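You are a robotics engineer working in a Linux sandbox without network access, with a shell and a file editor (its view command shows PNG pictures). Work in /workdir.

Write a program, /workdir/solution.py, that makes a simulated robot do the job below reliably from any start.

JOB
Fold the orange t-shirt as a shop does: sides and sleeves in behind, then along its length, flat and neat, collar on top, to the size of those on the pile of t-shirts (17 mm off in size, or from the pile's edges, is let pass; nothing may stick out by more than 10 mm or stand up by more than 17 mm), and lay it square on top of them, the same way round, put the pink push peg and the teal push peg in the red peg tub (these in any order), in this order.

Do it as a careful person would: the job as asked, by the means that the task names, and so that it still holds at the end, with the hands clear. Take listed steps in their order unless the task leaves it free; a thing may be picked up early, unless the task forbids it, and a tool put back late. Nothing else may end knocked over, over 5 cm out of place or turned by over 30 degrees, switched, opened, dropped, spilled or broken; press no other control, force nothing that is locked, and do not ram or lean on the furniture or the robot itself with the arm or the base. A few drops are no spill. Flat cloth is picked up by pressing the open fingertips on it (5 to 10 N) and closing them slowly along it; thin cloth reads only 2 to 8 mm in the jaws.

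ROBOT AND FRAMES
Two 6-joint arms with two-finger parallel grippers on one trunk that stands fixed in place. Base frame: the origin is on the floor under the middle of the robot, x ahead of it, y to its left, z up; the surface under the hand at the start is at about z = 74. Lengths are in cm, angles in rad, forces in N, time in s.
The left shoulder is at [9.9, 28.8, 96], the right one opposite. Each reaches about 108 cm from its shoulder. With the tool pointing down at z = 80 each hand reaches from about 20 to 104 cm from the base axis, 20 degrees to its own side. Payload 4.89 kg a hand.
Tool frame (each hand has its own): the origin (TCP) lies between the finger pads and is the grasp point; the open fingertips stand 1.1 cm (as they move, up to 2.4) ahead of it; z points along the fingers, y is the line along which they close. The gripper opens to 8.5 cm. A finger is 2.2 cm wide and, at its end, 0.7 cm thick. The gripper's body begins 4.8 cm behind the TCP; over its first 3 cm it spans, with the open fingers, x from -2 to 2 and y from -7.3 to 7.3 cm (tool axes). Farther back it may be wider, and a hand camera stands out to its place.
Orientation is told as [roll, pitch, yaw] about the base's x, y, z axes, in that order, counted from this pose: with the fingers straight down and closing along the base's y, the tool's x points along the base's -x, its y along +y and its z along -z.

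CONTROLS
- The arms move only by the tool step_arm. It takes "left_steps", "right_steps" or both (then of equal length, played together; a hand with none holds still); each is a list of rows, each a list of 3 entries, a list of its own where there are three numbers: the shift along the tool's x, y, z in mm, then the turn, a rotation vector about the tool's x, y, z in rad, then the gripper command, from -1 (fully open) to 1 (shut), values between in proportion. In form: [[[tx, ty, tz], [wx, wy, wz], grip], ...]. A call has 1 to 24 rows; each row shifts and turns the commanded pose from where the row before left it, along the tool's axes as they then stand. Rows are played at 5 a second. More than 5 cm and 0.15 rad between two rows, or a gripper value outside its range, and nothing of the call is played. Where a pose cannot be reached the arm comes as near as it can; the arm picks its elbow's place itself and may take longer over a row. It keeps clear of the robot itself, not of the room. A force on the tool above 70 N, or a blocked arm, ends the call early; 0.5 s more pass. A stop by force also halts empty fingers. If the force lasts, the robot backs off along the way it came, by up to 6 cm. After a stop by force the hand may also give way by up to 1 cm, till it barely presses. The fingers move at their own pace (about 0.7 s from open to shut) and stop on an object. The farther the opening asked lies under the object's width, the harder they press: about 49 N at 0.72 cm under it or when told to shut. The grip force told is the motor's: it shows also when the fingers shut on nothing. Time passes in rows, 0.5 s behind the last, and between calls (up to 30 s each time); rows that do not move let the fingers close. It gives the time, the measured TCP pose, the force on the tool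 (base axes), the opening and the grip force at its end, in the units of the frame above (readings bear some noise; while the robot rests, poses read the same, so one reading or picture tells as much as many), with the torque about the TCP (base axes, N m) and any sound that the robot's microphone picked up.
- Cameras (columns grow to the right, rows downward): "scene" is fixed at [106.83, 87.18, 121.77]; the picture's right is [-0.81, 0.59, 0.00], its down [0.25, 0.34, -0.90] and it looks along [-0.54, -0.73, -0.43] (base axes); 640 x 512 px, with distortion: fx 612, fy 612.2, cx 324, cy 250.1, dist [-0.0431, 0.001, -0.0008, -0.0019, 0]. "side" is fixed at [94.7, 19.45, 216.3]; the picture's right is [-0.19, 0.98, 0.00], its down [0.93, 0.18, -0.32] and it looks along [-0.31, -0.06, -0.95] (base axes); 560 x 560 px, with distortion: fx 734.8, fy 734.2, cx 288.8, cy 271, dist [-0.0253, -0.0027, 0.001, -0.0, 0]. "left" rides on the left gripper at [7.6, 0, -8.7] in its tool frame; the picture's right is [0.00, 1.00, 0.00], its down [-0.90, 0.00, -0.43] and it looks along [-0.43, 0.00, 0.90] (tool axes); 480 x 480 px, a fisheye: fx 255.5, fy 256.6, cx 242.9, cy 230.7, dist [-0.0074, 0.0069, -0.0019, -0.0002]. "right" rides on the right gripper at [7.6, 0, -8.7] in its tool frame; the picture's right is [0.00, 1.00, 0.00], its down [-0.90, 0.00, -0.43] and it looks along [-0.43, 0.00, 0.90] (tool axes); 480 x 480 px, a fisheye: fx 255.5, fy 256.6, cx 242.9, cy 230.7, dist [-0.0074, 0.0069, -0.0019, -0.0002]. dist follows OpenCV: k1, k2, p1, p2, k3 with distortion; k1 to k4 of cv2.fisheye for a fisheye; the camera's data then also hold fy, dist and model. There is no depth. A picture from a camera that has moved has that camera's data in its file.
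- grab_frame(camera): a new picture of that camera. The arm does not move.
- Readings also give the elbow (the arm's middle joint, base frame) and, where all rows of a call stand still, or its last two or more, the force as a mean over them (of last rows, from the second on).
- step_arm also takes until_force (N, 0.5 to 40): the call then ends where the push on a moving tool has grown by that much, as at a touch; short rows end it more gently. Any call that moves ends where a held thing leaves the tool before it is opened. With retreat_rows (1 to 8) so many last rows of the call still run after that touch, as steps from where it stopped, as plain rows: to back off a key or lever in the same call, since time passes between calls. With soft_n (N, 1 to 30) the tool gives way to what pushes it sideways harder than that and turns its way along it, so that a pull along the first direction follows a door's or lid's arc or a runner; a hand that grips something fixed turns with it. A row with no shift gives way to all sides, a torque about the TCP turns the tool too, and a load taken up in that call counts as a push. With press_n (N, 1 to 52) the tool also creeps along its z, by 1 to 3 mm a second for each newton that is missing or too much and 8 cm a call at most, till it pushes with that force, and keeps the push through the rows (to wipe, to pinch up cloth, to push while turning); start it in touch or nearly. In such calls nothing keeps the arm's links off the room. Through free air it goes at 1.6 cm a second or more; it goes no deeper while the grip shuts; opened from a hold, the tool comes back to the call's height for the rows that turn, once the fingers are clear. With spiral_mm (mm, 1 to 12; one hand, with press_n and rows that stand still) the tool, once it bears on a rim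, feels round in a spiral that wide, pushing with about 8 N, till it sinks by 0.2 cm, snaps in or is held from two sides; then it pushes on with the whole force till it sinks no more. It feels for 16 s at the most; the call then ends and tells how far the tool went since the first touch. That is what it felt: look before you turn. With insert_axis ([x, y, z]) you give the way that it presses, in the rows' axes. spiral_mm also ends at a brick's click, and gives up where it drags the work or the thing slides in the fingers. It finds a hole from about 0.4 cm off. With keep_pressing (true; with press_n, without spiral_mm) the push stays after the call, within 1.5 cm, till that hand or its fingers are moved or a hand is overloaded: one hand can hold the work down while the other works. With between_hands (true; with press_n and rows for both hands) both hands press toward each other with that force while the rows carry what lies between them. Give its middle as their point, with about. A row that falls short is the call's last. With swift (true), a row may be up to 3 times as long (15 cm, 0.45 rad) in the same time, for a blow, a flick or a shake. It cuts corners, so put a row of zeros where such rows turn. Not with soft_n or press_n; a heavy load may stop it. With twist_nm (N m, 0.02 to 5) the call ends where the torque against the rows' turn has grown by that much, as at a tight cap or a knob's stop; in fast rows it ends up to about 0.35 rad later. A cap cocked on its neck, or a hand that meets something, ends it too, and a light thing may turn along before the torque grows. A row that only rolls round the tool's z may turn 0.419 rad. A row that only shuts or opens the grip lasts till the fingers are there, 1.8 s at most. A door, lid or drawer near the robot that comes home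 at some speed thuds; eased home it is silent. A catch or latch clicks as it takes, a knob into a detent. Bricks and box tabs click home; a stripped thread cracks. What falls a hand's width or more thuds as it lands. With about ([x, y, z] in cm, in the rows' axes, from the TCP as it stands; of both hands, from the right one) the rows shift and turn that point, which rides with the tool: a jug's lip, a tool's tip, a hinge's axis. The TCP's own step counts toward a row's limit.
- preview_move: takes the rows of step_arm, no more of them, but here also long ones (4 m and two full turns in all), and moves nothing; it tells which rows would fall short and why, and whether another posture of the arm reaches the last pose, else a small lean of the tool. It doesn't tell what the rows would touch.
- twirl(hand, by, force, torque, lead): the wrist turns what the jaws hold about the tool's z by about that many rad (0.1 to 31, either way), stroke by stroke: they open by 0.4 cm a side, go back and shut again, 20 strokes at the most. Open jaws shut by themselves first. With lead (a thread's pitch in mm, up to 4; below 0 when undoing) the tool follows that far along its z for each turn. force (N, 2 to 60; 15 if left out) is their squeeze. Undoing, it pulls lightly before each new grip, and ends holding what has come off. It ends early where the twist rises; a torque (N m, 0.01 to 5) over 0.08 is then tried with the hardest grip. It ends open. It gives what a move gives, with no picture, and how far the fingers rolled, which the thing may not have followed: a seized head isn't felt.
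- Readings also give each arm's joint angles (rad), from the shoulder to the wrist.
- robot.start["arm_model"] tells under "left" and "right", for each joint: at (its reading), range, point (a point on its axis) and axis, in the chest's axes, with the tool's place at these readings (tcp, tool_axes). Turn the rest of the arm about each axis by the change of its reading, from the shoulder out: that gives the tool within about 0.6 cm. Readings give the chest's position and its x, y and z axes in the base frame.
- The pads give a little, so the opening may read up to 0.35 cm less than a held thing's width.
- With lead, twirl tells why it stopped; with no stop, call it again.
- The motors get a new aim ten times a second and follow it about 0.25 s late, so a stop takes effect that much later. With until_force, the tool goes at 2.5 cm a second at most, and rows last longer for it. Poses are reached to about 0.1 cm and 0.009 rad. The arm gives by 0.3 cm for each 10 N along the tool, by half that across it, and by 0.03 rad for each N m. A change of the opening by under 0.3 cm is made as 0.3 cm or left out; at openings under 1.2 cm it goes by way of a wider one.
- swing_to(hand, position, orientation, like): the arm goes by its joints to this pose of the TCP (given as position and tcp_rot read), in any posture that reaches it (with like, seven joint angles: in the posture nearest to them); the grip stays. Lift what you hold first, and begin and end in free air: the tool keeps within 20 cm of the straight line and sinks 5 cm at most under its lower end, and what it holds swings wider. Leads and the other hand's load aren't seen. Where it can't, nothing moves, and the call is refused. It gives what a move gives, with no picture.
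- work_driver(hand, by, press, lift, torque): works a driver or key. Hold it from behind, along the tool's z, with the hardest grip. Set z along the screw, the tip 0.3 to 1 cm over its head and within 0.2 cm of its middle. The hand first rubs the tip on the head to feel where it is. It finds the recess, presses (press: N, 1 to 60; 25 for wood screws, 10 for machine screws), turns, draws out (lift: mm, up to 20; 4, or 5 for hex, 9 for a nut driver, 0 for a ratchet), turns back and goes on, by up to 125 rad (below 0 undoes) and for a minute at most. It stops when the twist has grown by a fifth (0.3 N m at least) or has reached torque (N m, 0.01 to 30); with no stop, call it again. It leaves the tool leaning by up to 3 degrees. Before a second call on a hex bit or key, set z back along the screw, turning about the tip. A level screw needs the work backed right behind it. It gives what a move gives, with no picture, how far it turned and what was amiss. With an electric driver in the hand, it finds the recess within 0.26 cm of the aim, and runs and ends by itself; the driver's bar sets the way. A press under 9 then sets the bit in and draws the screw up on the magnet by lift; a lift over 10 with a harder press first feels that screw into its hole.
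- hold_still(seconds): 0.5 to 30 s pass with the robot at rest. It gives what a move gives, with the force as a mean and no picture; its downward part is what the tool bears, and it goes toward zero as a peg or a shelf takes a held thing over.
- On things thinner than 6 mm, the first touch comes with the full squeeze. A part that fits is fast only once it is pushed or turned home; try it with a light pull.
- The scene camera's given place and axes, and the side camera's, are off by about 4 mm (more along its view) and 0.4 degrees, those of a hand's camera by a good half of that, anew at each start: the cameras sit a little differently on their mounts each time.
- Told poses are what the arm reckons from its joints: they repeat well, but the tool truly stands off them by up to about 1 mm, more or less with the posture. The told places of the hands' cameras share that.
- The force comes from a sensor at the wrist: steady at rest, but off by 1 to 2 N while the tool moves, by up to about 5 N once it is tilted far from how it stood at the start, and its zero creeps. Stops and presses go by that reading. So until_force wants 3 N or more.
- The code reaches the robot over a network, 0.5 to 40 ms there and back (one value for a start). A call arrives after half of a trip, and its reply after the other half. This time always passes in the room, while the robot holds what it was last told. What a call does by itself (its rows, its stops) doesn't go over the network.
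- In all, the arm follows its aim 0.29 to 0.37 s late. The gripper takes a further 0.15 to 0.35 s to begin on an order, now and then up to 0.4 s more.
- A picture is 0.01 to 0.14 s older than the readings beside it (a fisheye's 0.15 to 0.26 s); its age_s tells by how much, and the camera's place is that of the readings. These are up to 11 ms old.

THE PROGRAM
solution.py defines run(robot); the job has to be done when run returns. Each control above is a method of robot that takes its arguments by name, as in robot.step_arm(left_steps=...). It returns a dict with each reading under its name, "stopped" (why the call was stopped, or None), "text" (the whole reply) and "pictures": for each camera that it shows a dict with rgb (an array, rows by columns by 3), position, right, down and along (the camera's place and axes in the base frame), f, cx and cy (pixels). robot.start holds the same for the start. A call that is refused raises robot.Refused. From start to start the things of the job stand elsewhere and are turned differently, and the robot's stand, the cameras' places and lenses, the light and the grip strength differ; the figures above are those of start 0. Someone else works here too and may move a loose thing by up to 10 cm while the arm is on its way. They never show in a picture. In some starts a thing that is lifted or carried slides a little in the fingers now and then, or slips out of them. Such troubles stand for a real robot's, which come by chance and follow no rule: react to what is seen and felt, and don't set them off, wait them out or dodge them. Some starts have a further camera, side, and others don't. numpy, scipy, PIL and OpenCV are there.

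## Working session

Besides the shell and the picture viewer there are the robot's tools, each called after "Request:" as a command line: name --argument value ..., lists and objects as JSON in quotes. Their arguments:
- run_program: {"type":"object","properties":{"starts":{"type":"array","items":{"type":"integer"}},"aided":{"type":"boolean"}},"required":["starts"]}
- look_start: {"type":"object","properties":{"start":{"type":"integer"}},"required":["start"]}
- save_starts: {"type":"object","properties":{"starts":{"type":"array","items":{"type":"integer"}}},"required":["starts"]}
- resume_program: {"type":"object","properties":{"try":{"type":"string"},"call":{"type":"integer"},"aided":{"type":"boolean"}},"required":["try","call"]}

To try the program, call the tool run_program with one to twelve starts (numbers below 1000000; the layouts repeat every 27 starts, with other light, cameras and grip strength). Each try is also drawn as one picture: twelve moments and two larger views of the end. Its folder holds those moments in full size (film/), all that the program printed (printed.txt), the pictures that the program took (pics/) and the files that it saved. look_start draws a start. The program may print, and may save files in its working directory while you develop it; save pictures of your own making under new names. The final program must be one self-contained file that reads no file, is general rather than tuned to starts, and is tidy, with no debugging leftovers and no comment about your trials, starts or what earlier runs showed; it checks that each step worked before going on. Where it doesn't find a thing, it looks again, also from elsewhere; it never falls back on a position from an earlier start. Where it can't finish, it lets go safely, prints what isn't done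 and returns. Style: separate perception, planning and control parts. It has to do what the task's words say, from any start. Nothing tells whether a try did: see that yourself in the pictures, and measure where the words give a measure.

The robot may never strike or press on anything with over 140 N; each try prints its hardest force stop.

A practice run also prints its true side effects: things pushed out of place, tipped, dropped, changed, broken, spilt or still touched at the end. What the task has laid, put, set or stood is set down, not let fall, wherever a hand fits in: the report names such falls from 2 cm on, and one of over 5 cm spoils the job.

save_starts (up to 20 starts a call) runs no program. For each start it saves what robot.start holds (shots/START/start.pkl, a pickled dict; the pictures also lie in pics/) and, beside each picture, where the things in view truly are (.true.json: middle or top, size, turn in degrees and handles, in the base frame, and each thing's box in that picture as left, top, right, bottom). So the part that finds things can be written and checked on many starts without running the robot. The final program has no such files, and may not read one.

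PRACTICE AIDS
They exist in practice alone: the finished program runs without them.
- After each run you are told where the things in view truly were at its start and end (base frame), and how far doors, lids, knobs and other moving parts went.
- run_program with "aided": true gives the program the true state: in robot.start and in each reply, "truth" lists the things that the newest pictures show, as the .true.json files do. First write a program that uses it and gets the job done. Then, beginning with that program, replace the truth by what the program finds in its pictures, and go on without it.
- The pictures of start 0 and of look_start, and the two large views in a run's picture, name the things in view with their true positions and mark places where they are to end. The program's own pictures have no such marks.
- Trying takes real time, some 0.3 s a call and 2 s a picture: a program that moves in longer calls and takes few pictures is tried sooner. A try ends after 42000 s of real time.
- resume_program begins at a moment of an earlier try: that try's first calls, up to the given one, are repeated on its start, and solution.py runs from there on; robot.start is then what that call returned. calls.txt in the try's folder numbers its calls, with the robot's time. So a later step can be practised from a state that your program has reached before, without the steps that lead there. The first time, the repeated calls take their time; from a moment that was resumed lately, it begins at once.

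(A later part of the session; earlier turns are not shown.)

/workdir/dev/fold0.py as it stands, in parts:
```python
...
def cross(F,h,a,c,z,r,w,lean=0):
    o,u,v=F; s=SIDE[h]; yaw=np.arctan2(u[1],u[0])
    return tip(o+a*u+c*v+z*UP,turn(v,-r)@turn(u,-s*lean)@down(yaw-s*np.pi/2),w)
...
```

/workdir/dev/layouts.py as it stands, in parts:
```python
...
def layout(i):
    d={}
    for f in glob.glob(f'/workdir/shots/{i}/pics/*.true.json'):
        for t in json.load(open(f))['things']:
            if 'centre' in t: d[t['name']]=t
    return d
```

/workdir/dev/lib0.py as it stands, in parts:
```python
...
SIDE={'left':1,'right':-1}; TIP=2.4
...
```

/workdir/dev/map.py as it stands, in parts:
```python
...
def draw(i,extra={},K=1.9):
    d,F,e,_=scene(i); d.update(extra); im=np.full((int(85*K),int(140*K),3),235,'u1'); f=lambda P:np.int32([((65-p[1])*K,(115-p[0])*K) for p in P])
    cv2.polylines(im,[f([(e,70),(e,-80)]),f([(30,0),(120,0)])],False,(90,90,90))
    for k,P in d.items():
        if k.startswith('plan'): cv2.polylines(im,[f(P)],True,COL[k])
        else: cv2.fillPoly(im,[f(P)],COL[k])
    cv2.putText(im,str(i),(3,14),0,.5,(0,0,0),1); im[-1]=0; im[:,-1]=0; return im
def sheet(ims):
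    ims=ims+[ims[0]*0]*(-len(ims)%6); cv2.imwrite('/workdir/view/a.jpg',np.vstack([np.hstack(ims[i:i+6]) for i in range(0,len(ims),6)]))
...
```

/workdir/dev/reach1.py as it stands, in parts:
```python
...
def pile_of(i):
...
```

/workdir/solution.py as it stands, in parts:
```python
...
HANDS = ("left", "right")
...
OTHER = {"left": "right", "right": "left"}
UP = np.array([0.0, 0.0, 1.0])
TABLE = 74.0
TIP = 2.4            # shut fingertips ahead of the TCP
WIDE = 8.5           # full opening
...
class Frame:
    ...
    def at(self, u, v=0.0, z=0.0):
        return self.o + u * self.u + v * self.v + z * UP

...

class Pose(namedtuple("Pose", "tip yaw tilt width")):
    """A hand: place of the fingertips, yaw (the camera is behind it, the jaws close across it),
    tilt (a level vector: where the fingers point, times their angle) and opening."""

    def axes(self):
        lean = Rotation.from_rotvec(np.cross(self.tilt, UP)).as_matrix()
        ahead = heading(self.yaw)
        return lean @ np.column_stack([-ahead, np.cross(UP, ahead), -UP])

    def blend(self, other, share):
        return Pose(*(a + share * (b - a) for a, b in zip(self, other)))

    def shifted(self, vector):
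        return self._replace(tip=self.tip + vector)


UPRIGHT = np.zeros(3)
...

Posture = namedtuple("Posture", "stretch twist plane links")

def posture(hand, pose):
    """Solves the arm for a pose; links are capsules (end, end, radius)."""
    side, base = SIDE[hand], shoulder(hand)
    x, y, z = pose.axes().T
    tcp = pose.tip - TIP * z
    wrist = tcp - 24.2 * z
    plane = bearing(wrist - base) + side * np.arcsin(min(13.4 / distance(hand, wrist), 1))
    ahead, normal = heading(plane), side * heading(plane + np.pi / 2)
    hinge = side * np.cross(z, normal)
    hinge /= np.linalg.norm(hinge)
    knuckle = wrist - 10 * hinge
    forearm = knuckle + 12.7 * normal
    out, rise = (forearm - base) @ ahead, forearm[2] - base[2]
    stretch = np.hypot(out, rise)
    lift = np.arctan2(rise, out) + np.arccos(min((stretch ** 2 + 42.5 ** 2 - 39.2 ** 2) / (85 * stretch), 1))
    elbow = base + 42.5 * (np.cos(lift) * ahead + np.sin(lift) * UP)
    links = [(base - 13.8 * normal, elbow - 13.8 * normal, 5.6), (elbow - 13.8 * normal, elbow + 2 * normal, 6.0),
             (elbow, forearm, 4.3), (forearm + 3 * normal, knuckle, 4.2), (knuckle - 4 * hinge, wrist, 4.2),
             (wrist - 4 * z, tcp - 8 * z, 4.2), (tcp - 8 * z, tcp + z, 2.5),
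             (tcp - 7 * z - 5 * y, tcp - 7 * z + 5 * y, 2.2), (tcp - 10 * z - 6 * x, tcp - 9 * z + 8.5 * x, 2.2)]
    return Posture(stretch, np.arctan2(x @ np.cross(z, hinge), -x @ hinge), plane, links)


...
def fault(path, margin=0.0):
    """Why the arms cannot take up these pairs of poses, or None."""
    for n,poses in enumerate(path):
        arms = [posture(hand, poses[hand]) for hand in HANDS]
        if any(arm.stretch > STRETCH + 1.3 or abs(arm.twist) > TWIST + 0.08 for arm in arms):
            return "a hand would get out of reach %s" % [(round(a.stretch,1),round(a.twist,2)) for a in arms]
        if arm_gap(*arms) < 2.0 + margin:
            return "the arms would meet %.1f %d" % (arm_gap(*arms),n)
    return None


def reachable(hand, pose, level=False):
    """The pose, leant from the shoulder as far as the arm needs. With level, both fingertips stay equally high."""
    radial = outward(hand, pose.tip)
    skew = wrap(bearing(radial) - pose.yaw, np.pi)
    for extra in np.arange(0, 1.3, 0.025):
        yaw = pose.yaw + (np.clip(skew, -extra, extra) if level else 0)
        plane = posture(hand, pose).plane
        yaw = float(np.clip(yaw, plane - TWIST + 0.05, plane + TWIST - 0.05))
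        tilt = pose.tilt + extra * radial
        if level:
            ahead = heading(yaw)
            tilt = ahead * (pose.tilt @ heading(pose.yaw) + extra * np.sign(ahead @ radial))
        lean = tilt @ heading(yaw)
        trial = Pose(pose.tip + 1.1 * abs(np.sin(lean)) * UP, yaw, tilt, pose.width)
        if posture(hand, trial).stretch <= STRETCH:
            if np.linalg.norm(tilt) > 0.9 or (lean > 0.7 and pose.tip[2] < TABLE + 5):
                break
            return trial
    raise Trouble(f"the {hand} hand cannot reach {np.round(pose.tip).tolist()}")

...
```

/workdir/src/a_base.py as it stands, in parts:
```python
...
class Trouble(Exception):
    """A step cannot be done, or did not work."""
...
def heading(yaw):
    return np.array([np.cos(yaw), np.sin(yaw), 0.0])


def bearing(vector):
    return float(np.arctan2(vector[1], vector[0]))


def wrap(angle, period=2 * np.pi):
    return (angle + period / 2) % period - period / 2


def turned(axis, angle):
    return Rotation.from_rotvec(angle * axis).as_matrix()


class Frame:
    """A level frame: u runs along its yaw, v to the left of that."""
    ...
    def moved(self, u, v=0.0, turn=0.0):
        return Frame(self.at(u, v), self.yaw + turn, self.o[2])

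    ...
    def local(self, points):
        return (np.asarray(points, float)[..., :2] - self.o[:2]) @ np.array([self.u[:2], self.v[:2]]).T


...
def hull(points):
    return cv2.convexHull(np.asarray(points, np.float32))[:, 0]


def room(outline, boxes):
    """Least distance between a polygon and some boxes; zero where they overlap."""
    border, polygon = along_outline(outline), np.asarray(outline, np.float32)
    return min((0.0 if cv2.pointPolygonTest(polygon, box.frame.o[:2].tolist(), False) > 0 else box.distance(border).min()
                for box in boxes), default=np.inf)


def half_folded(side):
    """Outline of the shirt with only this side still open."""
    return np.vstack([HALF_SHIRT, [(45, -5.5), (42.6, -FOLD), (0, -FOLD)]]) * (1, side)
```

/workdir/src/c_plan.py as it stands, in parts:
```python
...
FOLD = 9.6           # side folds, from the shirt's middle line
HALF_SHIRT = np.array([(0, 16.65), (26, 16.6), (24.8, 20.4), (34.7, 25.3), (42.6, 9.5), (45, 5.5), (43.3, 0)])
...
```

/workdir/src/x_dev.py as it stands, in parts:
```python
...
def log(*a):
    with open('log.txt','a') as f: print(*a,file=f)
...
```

View /workdir/view/b.jpg

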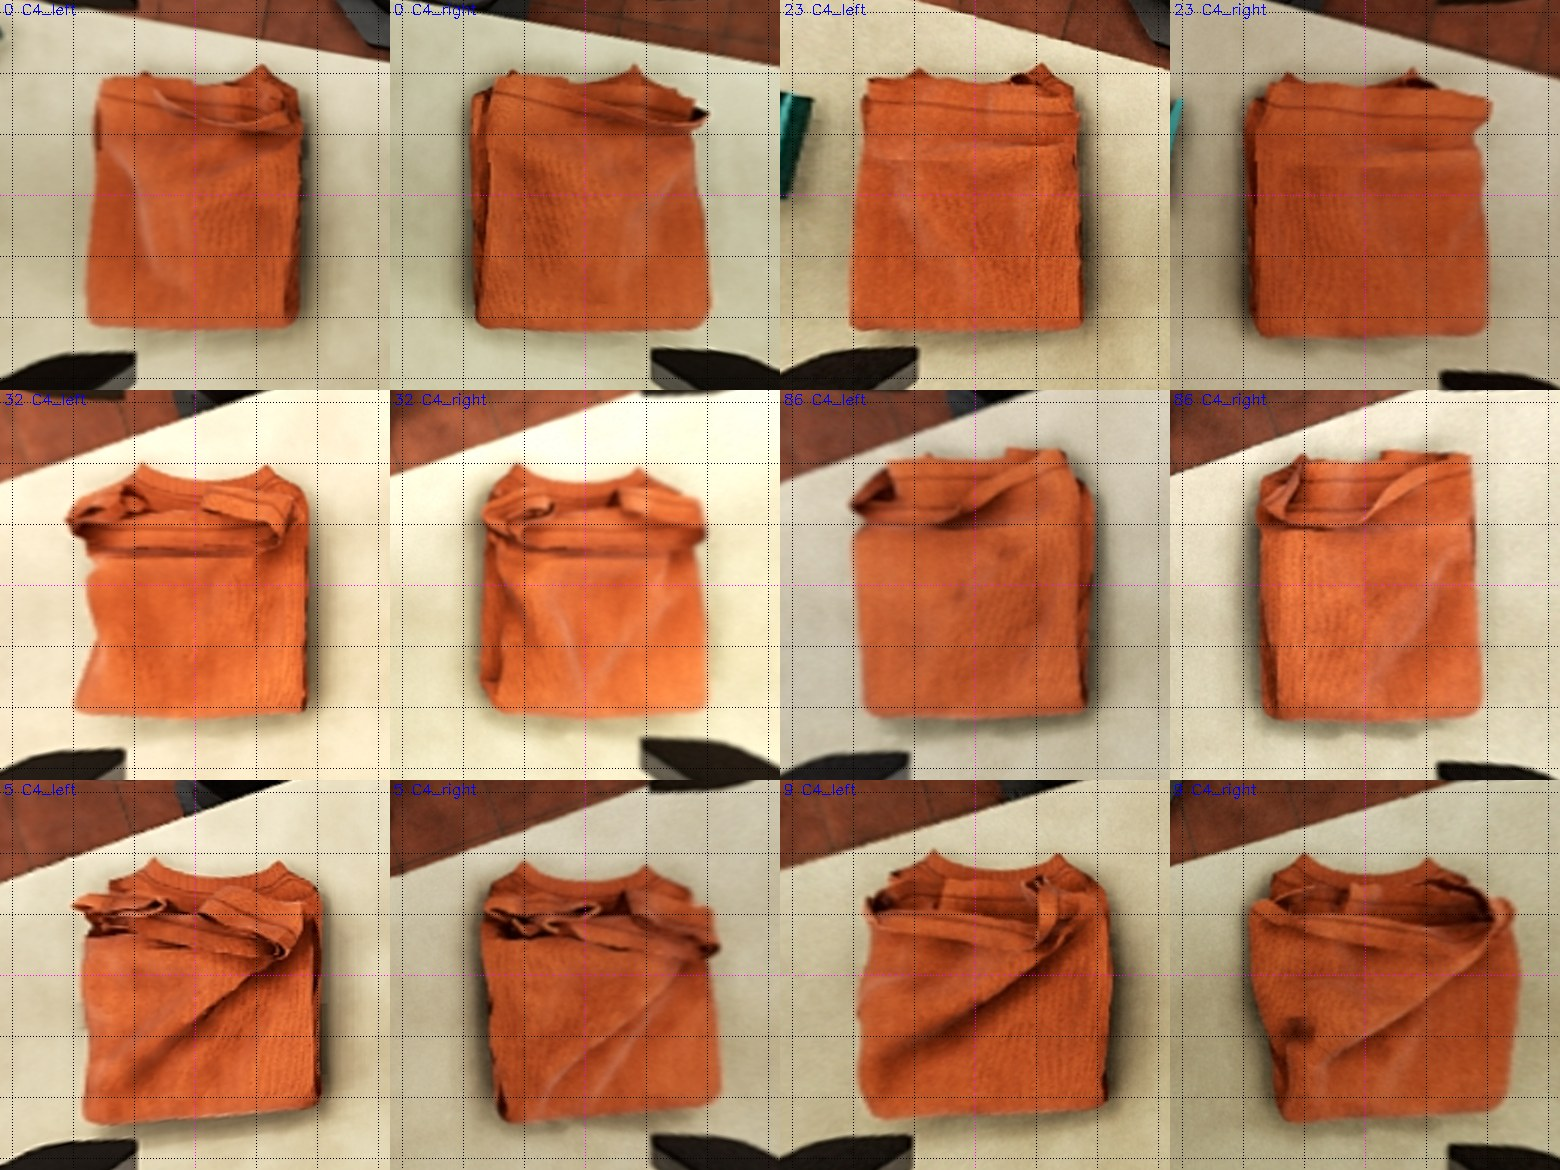

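View /workdir/view/a.jpg

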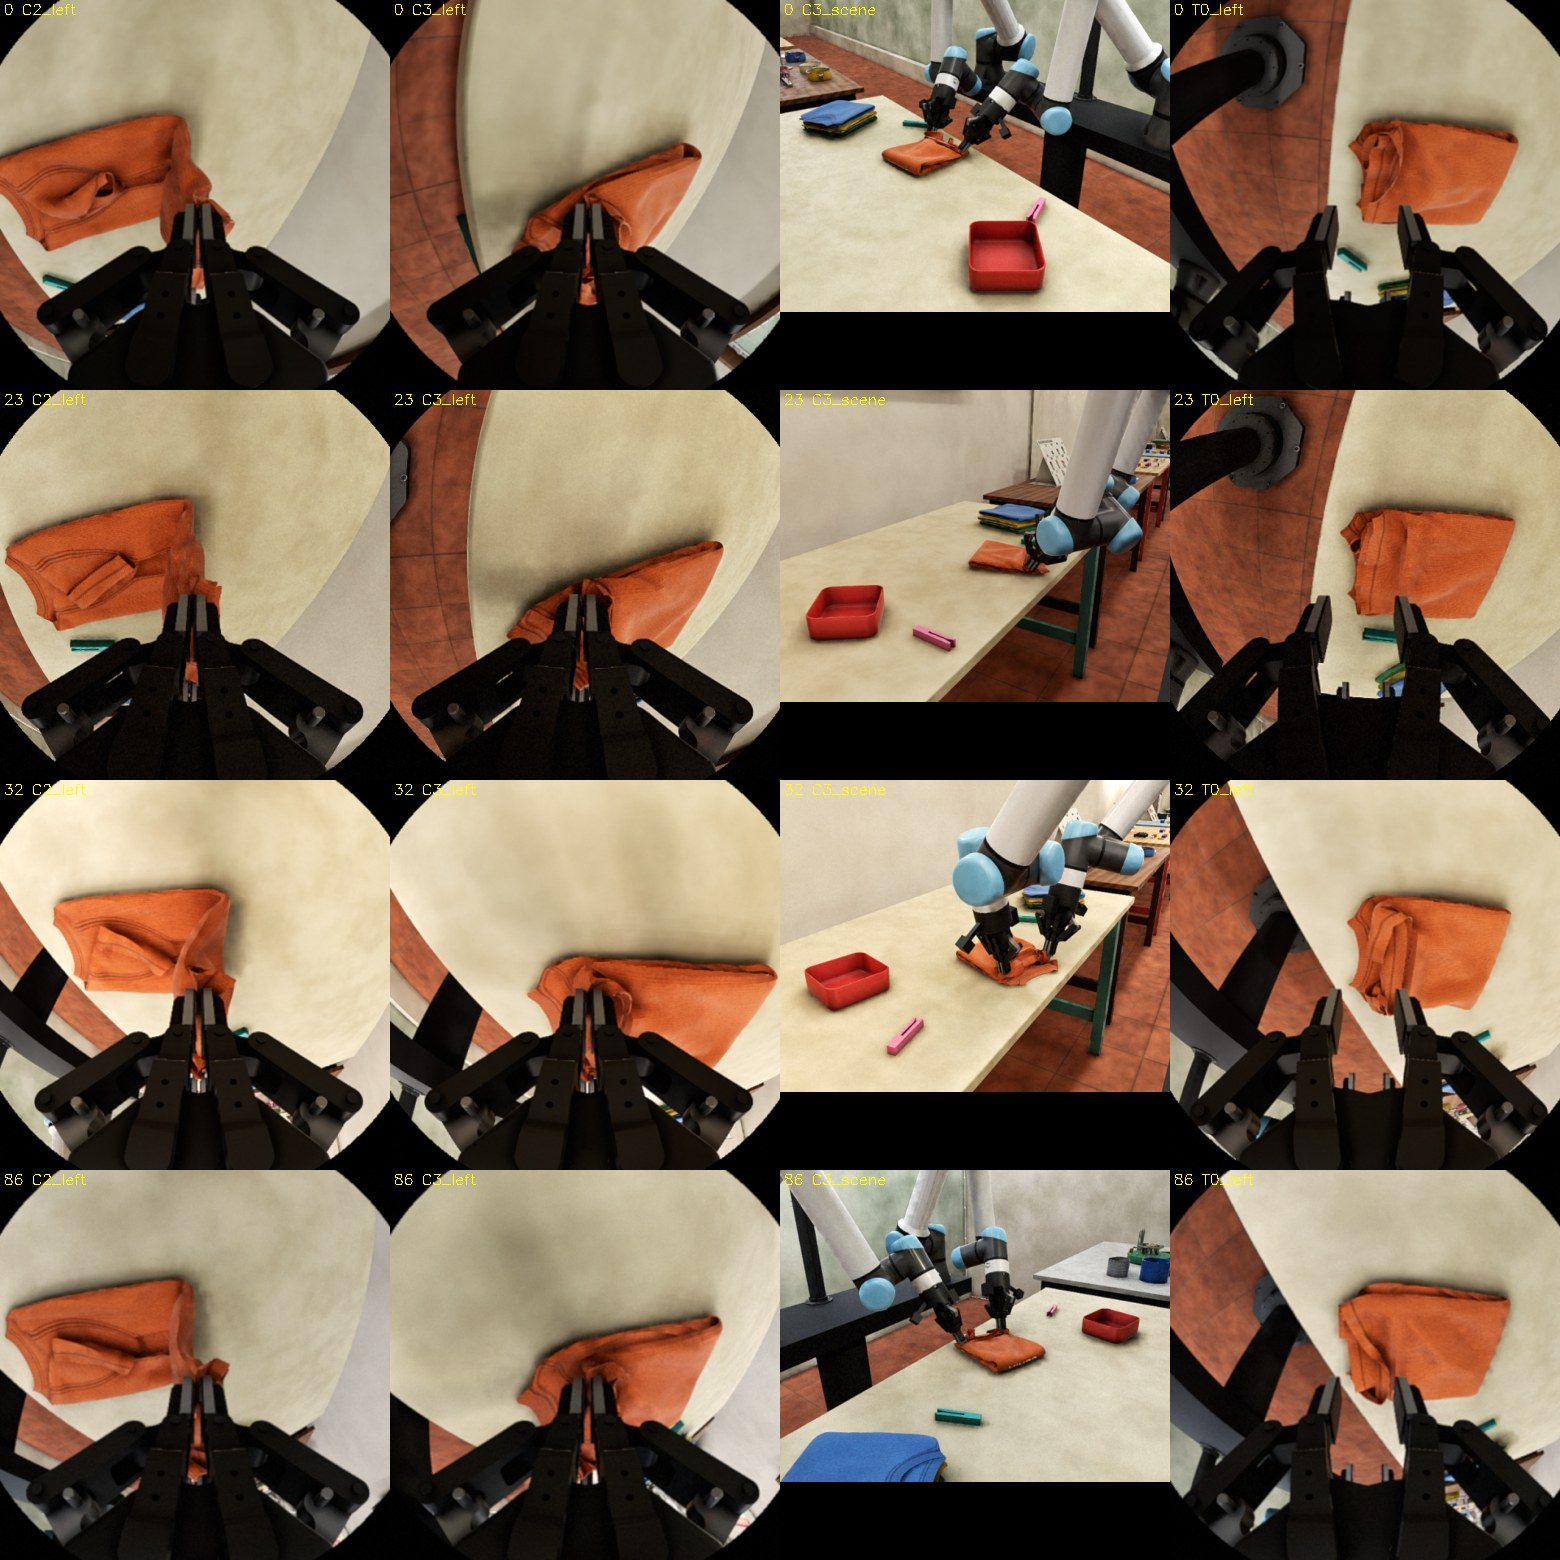

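```bash
cd /workdir; cat > src/c_arm.py <<'E'


# ================================================================ planning: the arms

STRETCH = 80.0       # shoulder to wrist, with the elbow still bent
TWIST = 2.95         # travel of the last joint to either side


class Pose(namedtuple("Pose", "tip yaw tilt width")):
    """A hand: place of the shut fingertips, yaw (the camera is behind it, the jaws close across it),
    tilt (a level vector: where the fingers point, times their angle) and opening."""

    @classmethod
    def from_axes(cls, tip, axes, width, near_yaw):
        tilt = heading(bearing(axes[:, 2])) * np.arccos(np.clip(-axes[2, 2], -1, 1))
        yaw = bearing(turned(np.cross(UP, tilt), 1) @ -axes[:, 0])
        return cls(tip, near_yaw + wrap(yaw - near_yaw), tilt, width)

    def axes(self):
        (x, y, _), ahead = self.tilt, heading(self.yaw)
        return turned(np.array([y, -x, 0]), 1) @ np.column_stack([-ahead, heading(self.yaw + np.pi / 2), -UP])

    def blend(self, other, share):
        return Pose(*(a + share * (b - a) for a, b in zip(self, other)))

    def shifted(self, vector):
        return self._replace(tip=self.tip + vector)

    def opened(self, width):
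        return self._replace(width=width)


def shortening(width):
    """How far open fingertips stand behind shut ones."""
    return 1.3 * (width / WIDE) ** 2.3


def shoulder(hand):
    return np.array([6.0, 42.0 * SIDE[hand], 96.0])


def outward(hand, point):
    return heading(bearing(point - shoulder(hand)))


def distance(hand, point):
    return float(np.linalg.norm((point - shoulder(hand))[:2]))


Posture = namedtuple("Posture", "stretch twist plane links")


def posture(hand, pose):
    """Solves the arm for a pose; links are capsules (end, end, radius)."""
    side, base = SIDE[hand], shoulder(hand)
    x, y, z = pose.axes().T
    tcp = pose.tip - TIP * z
    wrist = tcp - 24.2 * z
    plane = bearing(wrist - base) + side * np.arcsin(min(13.4 / distance(hand, wrist), 1))
    ahead, normal = heading(plane), side * heading(plane + np.pi / 2)
    hinge = side * np.cross(z, normal)
    hinge /= np.linalg.norm(hinge)
    knuckle = wrist - 10 * hinge
    forearm = knuckle + 12.7 * normal
    out, rise = (forearm - base) @ ahead, forearm[2] - base[2]
    stretch = np.hypot(out, rise)
    lift = np.arctan2(rise, out) + np.arccos(min((stretch ** 2 + 42.5 ** 2 - 39.2 ** 2) / (85 * stretch), 1))
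    elbow = base + 42.5 * (np.cos(lift) * ahead + np.sin(lift) * UP)
    links = [(base - 13.8 * normal, elbow - 13.8 * normal, 5.6), (elbow - 13.8 * normal, elbow + 2 * normal, 6.0),
             (elbow, forearm, 4.3), (forearm + 3 * normal, knuckle, 4.2), (knuckle - 4 * hinge, wrist, 4.2),
             (wrist - 4 * z, tcp - 8 * z, 4.2), (tcp - 8 * z, tcp + z, 2.5),
             (tcp - 7 * z - 5 * y, tcp - 7 * z + 5 * y, 2.2), (tcp - 10 * z - 6 * x, tcp - 9 * z + 8.5 * x, 2.2)]
    return Posture(stretch, np.arctan2(x @ np.cross(z, hinge), -x @ hinge), plane, links)


def arm_gap(left, right):
    share = np.linspace(0, 1, 9)[:, None]
    points = [np.vstack([a + share * (b - a) for a, b, _ in arm.links]) for arm in (left, right)]
    radii = [np.repeat([radius for _, _, radius in arm.links], 9) for arm in (left, right)]
    apart = np.linalg.norm(points[0][:, None] - points[1][None], axis=2)
    return float((apart - radii[0][:, None] - radii[1][None]).min())


def hand_room(pose, boxes):
    """Least distance of fingers, knuckles, body and camera, taken as balls, from some boxes."""
    half = pose.width / 2
    pairs = [(half + 0.1, -0.9 - shortening(pose.width), 0.8), (half + 1.0, -4.6, 1.4), (4.6 + 0.16 * half, -8.9, 1.9)]
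    balls = np.array([(0, side * y, z, radius) for y, z, radius in pairs for side in (1, -1)]
                     + [(0, 0, -12, 4.0), (7.6, 0, -12.5, 2.6)])
    centres = pose.tip + balls[:, :3] @ pose.axes().T
    return min(((box.distance(centres) - balls[:, 3]).min() for box in boxes), default=np.inf)


def interpolate(now, keys, step=4.6):
    """Poses of both hands, one row apart, from now through the keys (each hand -> Pose)."""
    path = [now]
    for key in keys:
        goal, rows = {**now, **key}, 1
        for hand in key:
            way, lean = (np.linalg.norm(a - b) for a, b in ((goal[hand].tip, now[hand].tip), (goal[hand].tilt, now[hand].tilt)))
            rows = max(rows, way / step, way / 4.6 + 0.5 * lean, np.hypot(goal[hand].yaw - now[hand].yaw, lean) / 0.135)
        rows = int(np.ceil(rows))
        path += [{hand: now[hand].blend(goal[hand], (row + 1) / rows) for hand in HANDS} for row in range(rows)]
        now = goal
    return path


def fault(path, boxes=(), margin=0.0):
    """Why the arms cannot take up these pairs of poses, or None."""
    for poses in path:
        arms = [posture(hand, poses[hand]) for hand in HANDS]
        if any(arm.stretch > STRETCH + 1.3 or abs(arm.twist) > TWIST + 0.08 for arm in arms):
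            return "a hand would get out of reach"
        if arm_gap(*arms) < 2.5 + margin:
            return "the arms would meet"
        if any(hand_room(pose, boxes) < 0.1 + 0.4 * margin for pose in poses.values()):
            return "a hand would knock against something"
    return None


def reachable(hand, pose, level=False):
    """The pose, leant from the shoulder as far as the arm needs. With level, both fingertips stay equally high."""
    radial, plane = outward(hand, pose.tip), posture(hand, pose).plane
    skew = wrap(bearing(radial) - pose.yaw, np.pi)
    for extra in np.arange(0, 1.3, 0.025):
        yaw = pose.yaw + (np.clip(skew, -extra, extra) if level else 0)
        yaw = float(np.clip(yaw, plane - TWIST + 0.05, plane + TWIST - 0.05))
        tilt = pose.tilt + extra * radial
        if level:
            tilt = heading(yaw) * (pose.tilt @ heading(pose.yaw) + extra * np.sign(heading(yaw) @ radial))
        lean = tilt @ heading(yaw)
        trial = Pose(pose.tip + 1.1 * abs(np.sin(lean)) * UP, yaw, tilt, pose.width)
        if posture(hand, trial).stretch <= STRETCH:
            if np.linalg.norm(tilt) > 1.0 or (lean > 0.7 and pose.tip[2] < TABLE + 5):
                break
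            return trial
    raise Trouble(f"the {hand} hand cannot reach {np.round(pose.tip).tolist()}")


def fitted(poses, level=False):
    return {hand: reachable(hand, pose, level) for hand, pose in poses.items()}


def displaced(poses, vector):
    return {hand: reachable(hand, pose.shifted(vector - 1.1 * abs(np.sin(pose.tilt @ heading(pose.yaw))) * UP))
            for hand, pose in poses.items()}


def resting(hand):
    return Pose(np.array([52.0, 44.0 * SIDE[hand], TABLE + 28]), 0.0, UPRIGHT, WIDE)


def vantage(hand, point, height=26.0, width=WIDE):
    """A pose from which the hand's camera looks down on a point, from as near above it as the arm gets."""
    tip = np.array([point[0] + 6.0, point[1], TABLE + height])
    tip -= outward(hand, tip) * max(0.0, distance(hand, tip) - 88)
    return reachable(hand, Pose(tip, 0.0, UPRIGHT, width))
E
cat > src/d_fold.py <<'E'


# ================================================================ planning: the folds

SHOULDER_GRIP, HEM_GRIP = 40.6, 2.0
ON_TABLE = 40.0      # length of the turned shirt that stays on the table; the collar end hangs over the edge

# grip is where the hands take the cloth and slide is how they move as they close; the rest are lists of poses.
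Fold = namedtuple("Fold", "grip slide lift lay release")
Flip = namedtuple("Flip", "collar_hand side target")


def workable(boxes, make, *arguments):
    """The moves of a fold, or None if the arms cannot play them."""
    try:
        fold = make(*arguments)
        path = interpolate(displaced(fold.grip, 11 * UP), [fold.grip, *fold.lift, *fold.lay, *fold.release])
    except Trouble as e:
        WHY.append(make.__name__+str(e))
        return None
    f=fault(path, boxes, 1.0)
    if f: WHY.append(make.__name__+f)
    return None if f else fold
WHY=[]


def letting_go(poses, width, way, track):
    """Opens the jaws where they are and takes them off the cloth along a track of (way, height)."""
    opened = {hand: pose.opened(width) for hand, pose in poses.items()}
    return [displaced(opened, along * way + height * UP) for along, height in [(0, 0.05), (0.05, 0.1), (0.1, 0.15), *track]]


def flip_moves(shirt, flip):
    """Lifts the shirt by one fold line, turns it round and lays it on its face with that side on top."""
    k = PAR['A']; line_v, jaws, roll, bulge, drag = k.get('a', 9.9), k.get('jaws', 3.2), k.get('roll', 0.4), k.get('bulge', 0.5), k.get('drag', 1.5)
    collar_hand, side, target = flip
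    spin = SIDE[collar_hand]
    middle, (tip_u, tip_v) = (SHOULDER_GRIP + HEM_GRIP) / 2, HALF_SHIRT[3]
    first, last = shirt.yaw, wrap(target.yaw - np.pi) + spin * np.pi

    def both(pivot, yaw, z, trail=0.0, width=0.0, splay=0.0):
        line = Frame(pivot, yaw)
        tilt = side * trail * line.v
        return fitted({collar_hand: Pose(line.at(SHOULDER_GRIP - tip_u, 0, z), yaw - spin * np.pi, tilt - splay * line.u, width),
                       OTHER[collar_hand]: Pose(line.at(HEM_GRIP - tip_u, 0, z), yaw, tilt, width)}, width > 0)

    length = tip_v + line_v - jaws / 2
    lift = [both(shirt.at(tip_u - back, side * (line_v - inward)), first, z) for back, inward, z in ((0, 2, 7), (1, 8, 20))]
    hung, landing = shirt.at(middle - 3, side * (line_v - 12)), target.at(tip_u, side * (tip_v + drag + 1))
    unturned = 0.25 * spin
    centre = landing - (tip_u - middle) * heading(last - unturned)
    for t in np.linspace(0, 1, 9):
        yaw = first + (last - unturned - first) * t
        pivot = hung + (centre - hung) * t ** 2 - (4 * np.sin(np.pi * t), 0, 0) + (tip_u - middle) * heading(yaw)
        lift.append(both(pivot, yaw, length + 2, splay=0.3 * t))
    lay = []
    for t in (0, 0.12, 0.25, 0.42, 0.6, 0.8, 0.92, 1):
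        lead = bulge * np.sin(np.pi * t) ** 0.7
        across = tip_v - length * t - lead + drag * (1 - t) + 0.4 * t
        lay.append(both(target.at(tip_u, side * across), last - unturned * max(0, 0.8 - t / 0.3),
                        length * (1 - t) + lead / 2 + 1.3 * t, roll * t ** 2, splay=0.3 * (1 - t / 2)))
    grip = both(shirt.at(tip_u, side * line_v), first, 0.6, 0, jaws)
    return Fold(grip, UPRIGHT, lift, lay, letting_go(lay[-1], 2.2, -side * target.v, [(1.6, 2.5), (2, 8)]))


def flap_moves(shirt, hem_hand):
    """Takes the open side by its hem corner and its cuff and turns it over onto the back."""
    k = PAR['B']; jaws, inset, roll, over, along = k.get('jaws', 2.6), k.get('inset', 0.0), k.get('roll', 0.5), k.get('over', 0.0), k.get('along', 0)
    peak, end, track, wide = k.get('peak', 0.9), k.get('end', 1.3), k.get('track', [(4.5, 1.2), (5.5, 4), (5.5, 8)]), k.get('wide', 2.6)
    frame, side = shirt.frame, shirt.side
    margin, taken = (inset + 0.6, 0) if along else (inset + 0.7 + jaws / 2, jaws / 2)
    skew = wrap(shirt.cuff.yaw - frame.yaw, np.pi)
    cuff_u, cuff_v = frame.local(shirt.cuff.at(side * k.get('up', 2.0), -margin))
    holds = {hem_hand: (2.2, shirt.hem - margin, 0.0), OTHER[hem_hand]: (cuff_u, side * cuff_v, skew)}
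    yaw = wrap(frame.yaw - np.pi) + along * side * np.pi / 2

    def both(out, up, z, trail, width=0.0):
        poses = {}
        for hand, (u, v, turn) in holds.items():
            radius = v - taken - FOLD
            across = FOLD - over * (1 - out) / 2 + out * radius + (taken if width else 0)
            poses[hand] = Pose(frame.at(u, side * across, up * radius + z), yaw + turn * out, side * trail * roll * frame.v, width)
        return fitted(poses, width > 0)

    lift = [both(0.85, 0.45 * peak, 0.3, 0.1), both(0.45, 0.85 * peak, 0.5, 0.3), both(0, peak, 0.8, 0.6)]
    high = k.get('high', 0)
    lay = [both(-0.45, 0.75 * peak, 1.0, 1), both(-0.8, max(high, 0.35 * peak), 1.1, 1), both(-np.sqrt(1 - high ** 2), high, end, 1)]
    return Fold(both(1, 0, 0.6, 0, jaws), -side * taken * frame.v, lift, lay, letting_go(lay[-1], wide, -side * frame.v, track))


def abreast(frame, u, z, spread, pitch=0.0, width=0.0, leans=(0.28, 0.28), skew=0.0):
    """Both hands side by side across a frame that points away from the robot, cameras outward.
    They pitch with the fingers toward u, and lean with the fingers toward each other."""
    poses = {}
    for (hand, side), lean in zip(SIDE.items(), leans):
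        yaw = frame.yaw - side * np.pi / 2
        axes = turned(frame.v, -pitch) @ turned(frame.u, -side * lean) @ Pose(None, yaw, UPRIGHT, width).axes()
        poses[hand] = Pose.from_axes(frame.at(u + skew * side * spread, side * spread, z), axes, width, yaw)
    return fitted(poses, width > 0 and pitch == 0)


def halving_moves(strip):
    """Takes the hem and lays it on the collar end."""
    k = PAR['C']; jaws, inset, pitch, peak = k.get('jaws', 2.6), k.get('inset', 0.0), k.get('pitch', 0.65), k.get('peak', 0.85)
    hem_end, track, end = k.get('hem', 41.4), k.get('track', [(3.5, 1.2), (4.5, 4), (4.5, 8)]), k.get('end', 1.9)
    away = Frame(strip.frame.o, wrap(strip.frame.yaw - np.pi))
    spread, margin = min(strip.width(1), 2 * FOLD) / 2 - k.get('side', 1.7), inset + 0.7 + jaws / 2
    crease = hem_end / 2
    radius = crease - margin - jaws / 2
    arc = [abreast(away, radius * np.cos(t) - crease, radius * np.sin(t) * (1 - (1 - peak) * abs(np.sin(t)) ** 0.5) + end * t / np.pi,
                   spread, pitch * min(1, t / 2.4), skew=strip.end[1] * (1 - t / np.pi))
           for t in np.radians([18, 42, 66, 90, 114, 138, 160, 180])]
    grip = abreast(away, -margin, 1.3, spread, 0, jaws, skew=strip.end[1])
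    return Fold(grip, -jaws / 2 * away.u, arc[:4], arc[4:], letting_go(arc[-1], k.get('wide', 2.6), -away.u, track))


def transfer_moves(packet, edge, pile):
    """Scoops up the packet's collar end at the table's edge, lets it hang and lays it front up on the pile."""
    k = PAR['T']; pitch, leans, drag, last = k.get('pitch', 0.74), k.get('leans', (0.1, 0.0)), k.get('drag', 3.5), k.get('last', 0.0)
    away = Frame(packet.frame.o, wrap(packet.frame.yaw - np.pi))
    depth = edge.local(away.o)[0] / (away.u @ edge.u)
    away, skew = away.moved(-depth), np.tan(away.yaw - edge.yaw)
    spread = np.clip(packet.width(depth), 16.5, 20) / 2 - k.get('side', 1.2)

    def scoop(u, z, width):
        """The pose with the lower fingertip at this place, counted from the table's edge."""
        back = shortening(width)
        return abreast(away, u + back * np.sin(pitch) + width / 2 * np.cos(pitch), z - back * np.cos(pitch) + width / 2 * np.sin(pitch),
                       spread, pitch, width, leans, skew)

    low, bite = k.get('low', 3.0), k.get('bite', 0.0)
    approach = [scoop(-5.0, 0, WIDE), scoop(-4.6, -low, WIDE), scoop(-0.9, -low, WIDE)]
    close = [scoop(-0.6, -0.9, 6.5), scoop(-0.5, 0.5, 4.2), scoop(bite / 2 - 0.2, 0.7, 2.4), scoop(bite, 0.7, 1.2), *[scoop(bite, 0.7, 0.0)] * 3]
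    length = depth - bite - 0.6
    top = Frame(pile.frame.o, pile.frame.yaw, TABLE + pile.top).moved(-11.2)
    lift = [abreast(away, depth - length * np.cos(t), 0.7 + length * np.sin(t), spread, pitch * (1 - t / 1.9), 0, leans) for t in (0.3, 0.7, 1.1, 1.5)]
    lift += [abreast(frame, u, z, spread, 0.15, 0, leans) for frame, u, z in ((away, depth, length + pile.top + 4), (top, -2.5, length + 4))]
    lay = [abreast(top, -2.5, length - drag + 0.5, spread, 0.1, 0, leans)]
    for t in np.radians([80, 62, 44, 26, 12]):
        lay.append(abreast(top, (length - drag) * np.cos(t) - 0.5, (length - drag) * np.sin(t) + 1.2 * np.cos(t), spread, last * np.cos(t), 0, leans))
    lay.append(abreast(top, length - k.get('short', 0.6), k.get('end', 1.3), spread, last, 0, leans))
    release = letting_go(lay[-1], k.get('wide', 3.4), top.u, k.get('track', [(3.0, 1.2), (3.5, 4), (2.5, 9)]))
    return Transfer(approach, close, lift, lay, release)


Transfer = namedtuple("Transfer", "approach close lift lay release")


def plan_flap(shirt, boxes):
    hands = sorted(HANDS, key=lambda hand: distance(hand, shirt.frame.at(2, shirt.side * 10)))
    return workable(boxes, flap_moves, shirt, hands[0]) or workable(boxes, flap_moves, shirt, hands[1])
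E
cat > src/e_plan.py <<'E'


# ================================================================ planning: pile and pegs

Push = namedtuple("Push", "hand keys after swept")


def out_of_reach(pile):
    """By how much the pile is too far for the left hand to help lay the shirt on it."""
    return max(distance("left", pile.frame.at(8.5, 8.2)) - 99.5, distance("left", pile.frame.at(-13.5, 8.2)) - 98.0, 0.0)


def push_moves(pile, yaw, side, way, boxes):
    """Two open fingertips push on one side of the pile (0 to 3; 0 is the near one), turning it to this yaw."""
    ahead = Frame(pile.frame.o, wrap(yaw + side * np.pi / 2))
    for hand, lean in product(sorted(HANDS, key=lambda hand: distance(hand, ahead.o)), (0.45, 0.25, 0.0)):
        back = (pile.width if side % 2 else pile.length) / 2 + 1.1 * np.cos(lean) - 1.3 * np.sin(lean)
        touch = Pose(ahead.at(-back, 0, 0.4 + 1.1 * np.sin(lean) - 1.3 * np.cos(lean)), ahead.yaw, lean * ahead.u, WIDE)
        plane = posture(hand, touch).plane
        over_pile = wrap(ahead.yaw + np.pi - plane)
        touch = touch._replace(yaw=plane + (over_pile if abs(over_pile) < 2.5 else wrap(ahead.yaw - plane)))
        start, end = touch.shifted(-2.8 * ahead.u), touch.shifted(way - 2.5 * ahead.u)
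        poses = [start.shifted(12 * UP), start, touch, touch.shifted(way), end, end.shifted(12 * UP)]
        keys = [{hand: pose} for pose in poses]
        if (all(posture(hand, pose).stretch <= STRETCH for pose in poses)
                and not fault(interpolate({OTHER[hand]: resting(OTHER[hand]), **keys[0]}, keys[1:]), boxes, 1.0)):
            after = pile._replace(frame=Frame(ahead.o + way, yaw))
            trail = [pose.tip[:2] + corner @ [ahead.u[:2], ahead.v[:2]] for pose in (start, end) for corner in np.array([(-2, 6), (-2, -6)])]
            return Push(hand, keys, after, hull(np.vstack([pile.outline(), after.outline(), trail])))
    return None


def plan_push(pile, yaw, miss, edge, boxes):
    """The push that does most to bring miss(pile) to zero, or None if none helps."""
    options, before = [], miss(pile)
    for side, slip in product(range(4), (-0.28, -0.14, 0, 0.14, 0.28)):
        for length in np.arange(1.5, 36):
            way = length * heading(yaw + side * np.pi / 2 + slip)
            after = pile._replace(frame=Frame(pile.frame.o + way, yaw))
            if miss(after) > before or edge.local(after.outline())[:, 0].min() < 1 or room(after.outline(), boxes) < 1.2:
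                break
            options.append((miss(after) + 0.15 * length + 2 * abs(slip), side, way))
    for cost, side, way in sorted(options, key=lambda option: option[0]):
        if cost > before + 0.3:
            break
        push = push_moves(pile, yaw, side, way, boxes)
        if push:
            return push
    return None


def plan_fetch(pile, edge, boxes):
    """Up to three pushes that bring the pile into both hands' reach, or None."""
    pushes = []
    while out_of_reach(pile) > 0:
        push = len(pushes) < 3 and plan_push(pile, pile.frame.yaw, lambda box: out_of_reach(box), edge, boxes)
        if not push:
            return None
        pushes.append(push)
        pile = push.after
    return pushes


def peg_grip(hand, peg, boxes, width=4.4):
    """A pose that has the peg between its open fingers, or None."""
    plane = bearing(peg.frame.o - shoulder(hand))
    yaw = plane + wrap(peg.frame.yaw - plane, np.pi)
    for along, turn, opening, lean in product((0, 2.2, -2.2), (0, -np.sign(yaw - plane) * np.pi), (width, 3.2), (0, 0.2, -0.2)):
        pose = Pose(peg.frame.at(along, 0, 0.35 + abs(lean)), yaw + turn, lean * peg.frame.v, opening)
        try:
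            keys = [{hand: reachable(hand, pose.shifted(z * UP))} for z in (12, 0)]
        except Trouble:
            return None
        path = interpolate({OTHER[hand]: resting(OTHER[hand]), **keys[0]}, keys[1:], 2)
        if abs(pose.yaw - keys[1][hand].yaw) < 0.01 and np.linalg.norm(keys[1][hand].tilt) < 0.3 and not fault(path, boxes, 0.8):
            return keys[1][hand]
    return None


def free_spot(peg, hand, tub, edge, boxes, keep_out):
    """A clear place where this hand can lay a peg, if possible one from which it can be taken to the tub."""
    taker = min(HANDS, key=lambda other: distance(other, tub.frame.o))
    spots = [peg._replace(frame=edge.moved(u, v)) for u in np.arange(8, 50, 3) for v in np.arange(-66, 67, 3)]
    spots = [spot for spot in spots if 40 < distance(hand, spot.frame.o) < 88]
    spots.sort(key=lambda spot: np.linalg.norm(spot.frame.o - peg.frame.o) + 500 * (distance(taker, spot.frame.o) > 88))
    for spot in spots:
        if (room(spot.outline(), boxes) > 6.5 and all(room(area, [spot]) > 4.5 for area in keep_out)
                and peg_grip(hand, spot, boxes)):
            return spot
    raise Trouble("there is no free place to lay a peg")


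def tub_place(peg, tub, others):
    """Where a peg goes in the tub: lengthwise beside the middle, as far as may be from those in it."""
    places = [peg._replace(frame=tub.frame.moved(0, 0, turn).moved(0, v)) for turn in (0, np.pi / 2) for v in (1.9, -1.9)]
    return max(places, key=lambda place: min(room(place.outline(), others), 1.0))


# ================================================================ planning: the whole

def effort(hand, point):
    """Grows with the lean that a hand needs to get to a point."""
    return max(0.0, distance(hand, point) + 0.009 * (point[2] - TABLE) ** 2 - 90) ** 2


def packet_box(frame):
    """The room that the packet takes, from the frame of the turned shirt."""
    return Box(frame.moved(33), 25, 20, 4)


def flip_options(shirt, edge, things):
    """Places to lay the shirt on its face, collar toward the robot, and which hand takes which end; easiest first."""
    options = []
    for collar_hand, side, y in product(HANDS, (1, -1), shirt.o[1] + np.arange(-21, 22, 1.5)):
        hem_hand, target = OTHER[collar_hand], edge.moved(ON_TABLE, y, np.pi)
        outline = target.world(half_folded(side))
        cost = (effort(collar_hand, shirt.at(SHOULDER_GRIP, side * FOLD)) + 0.05 * (y - 5) ** 2
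                + effort(hem_hand, target.at(HEM_GRIP, -side * (FOLD + 2)))
                + 0.5 * effort(hem_hand, target.at(HEM_GRIP, side * 17, 25))
                + 1.5 * (effort("left", target.at(2.3, -7)) + effort("right", target.at(2.3, 7))))
        free = room(outline, [things["tub"], things["pile"]])
        cost += 8 * max(0, 5 - free) ** 2 + sum(25 for name in PEGS if room(outline, [things[name]]) < PEG_ROOM)
        if free > 1.5:
            options.append((cost, Flip(collar_hand, side, target)))
    return [flip for _, flip in sorted(options, key=lambda option: option[0])]

PEG_ROOM = 2.5


def plan_flip(shirt, edge, things):
    """The easiest way to turn the shirt over after which all the other steps can be done too."""
    boxes, fetches = [things["tub"], things["pile"]], {}
    for n, flip in enumerate(flip_options(shirt, edge, things)):
        target, side = flip.target, flip.side
        inner, outer = HALF_SHIRT[2:4] * (1, side)
        lying = HalfFolded(target, side, 15.7, target.moved(*(inner + outer) / 2, bearing(side * (outer - inner))))
        if not (workable(boxes, flip_moves, shirt, flip) and plan_flap(lying, boxes)
                and workable(boxes, halving_moves, Strip(target, np.poly1d([0.0, 0.0]), np.poly1d([2 * FOLD])))):
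            continue
        if target.o[1] not in fetches:
            fetches[target.o[1]] = plan_fetch(things["pile"], edge, [things["tub"], packet_box(target)])
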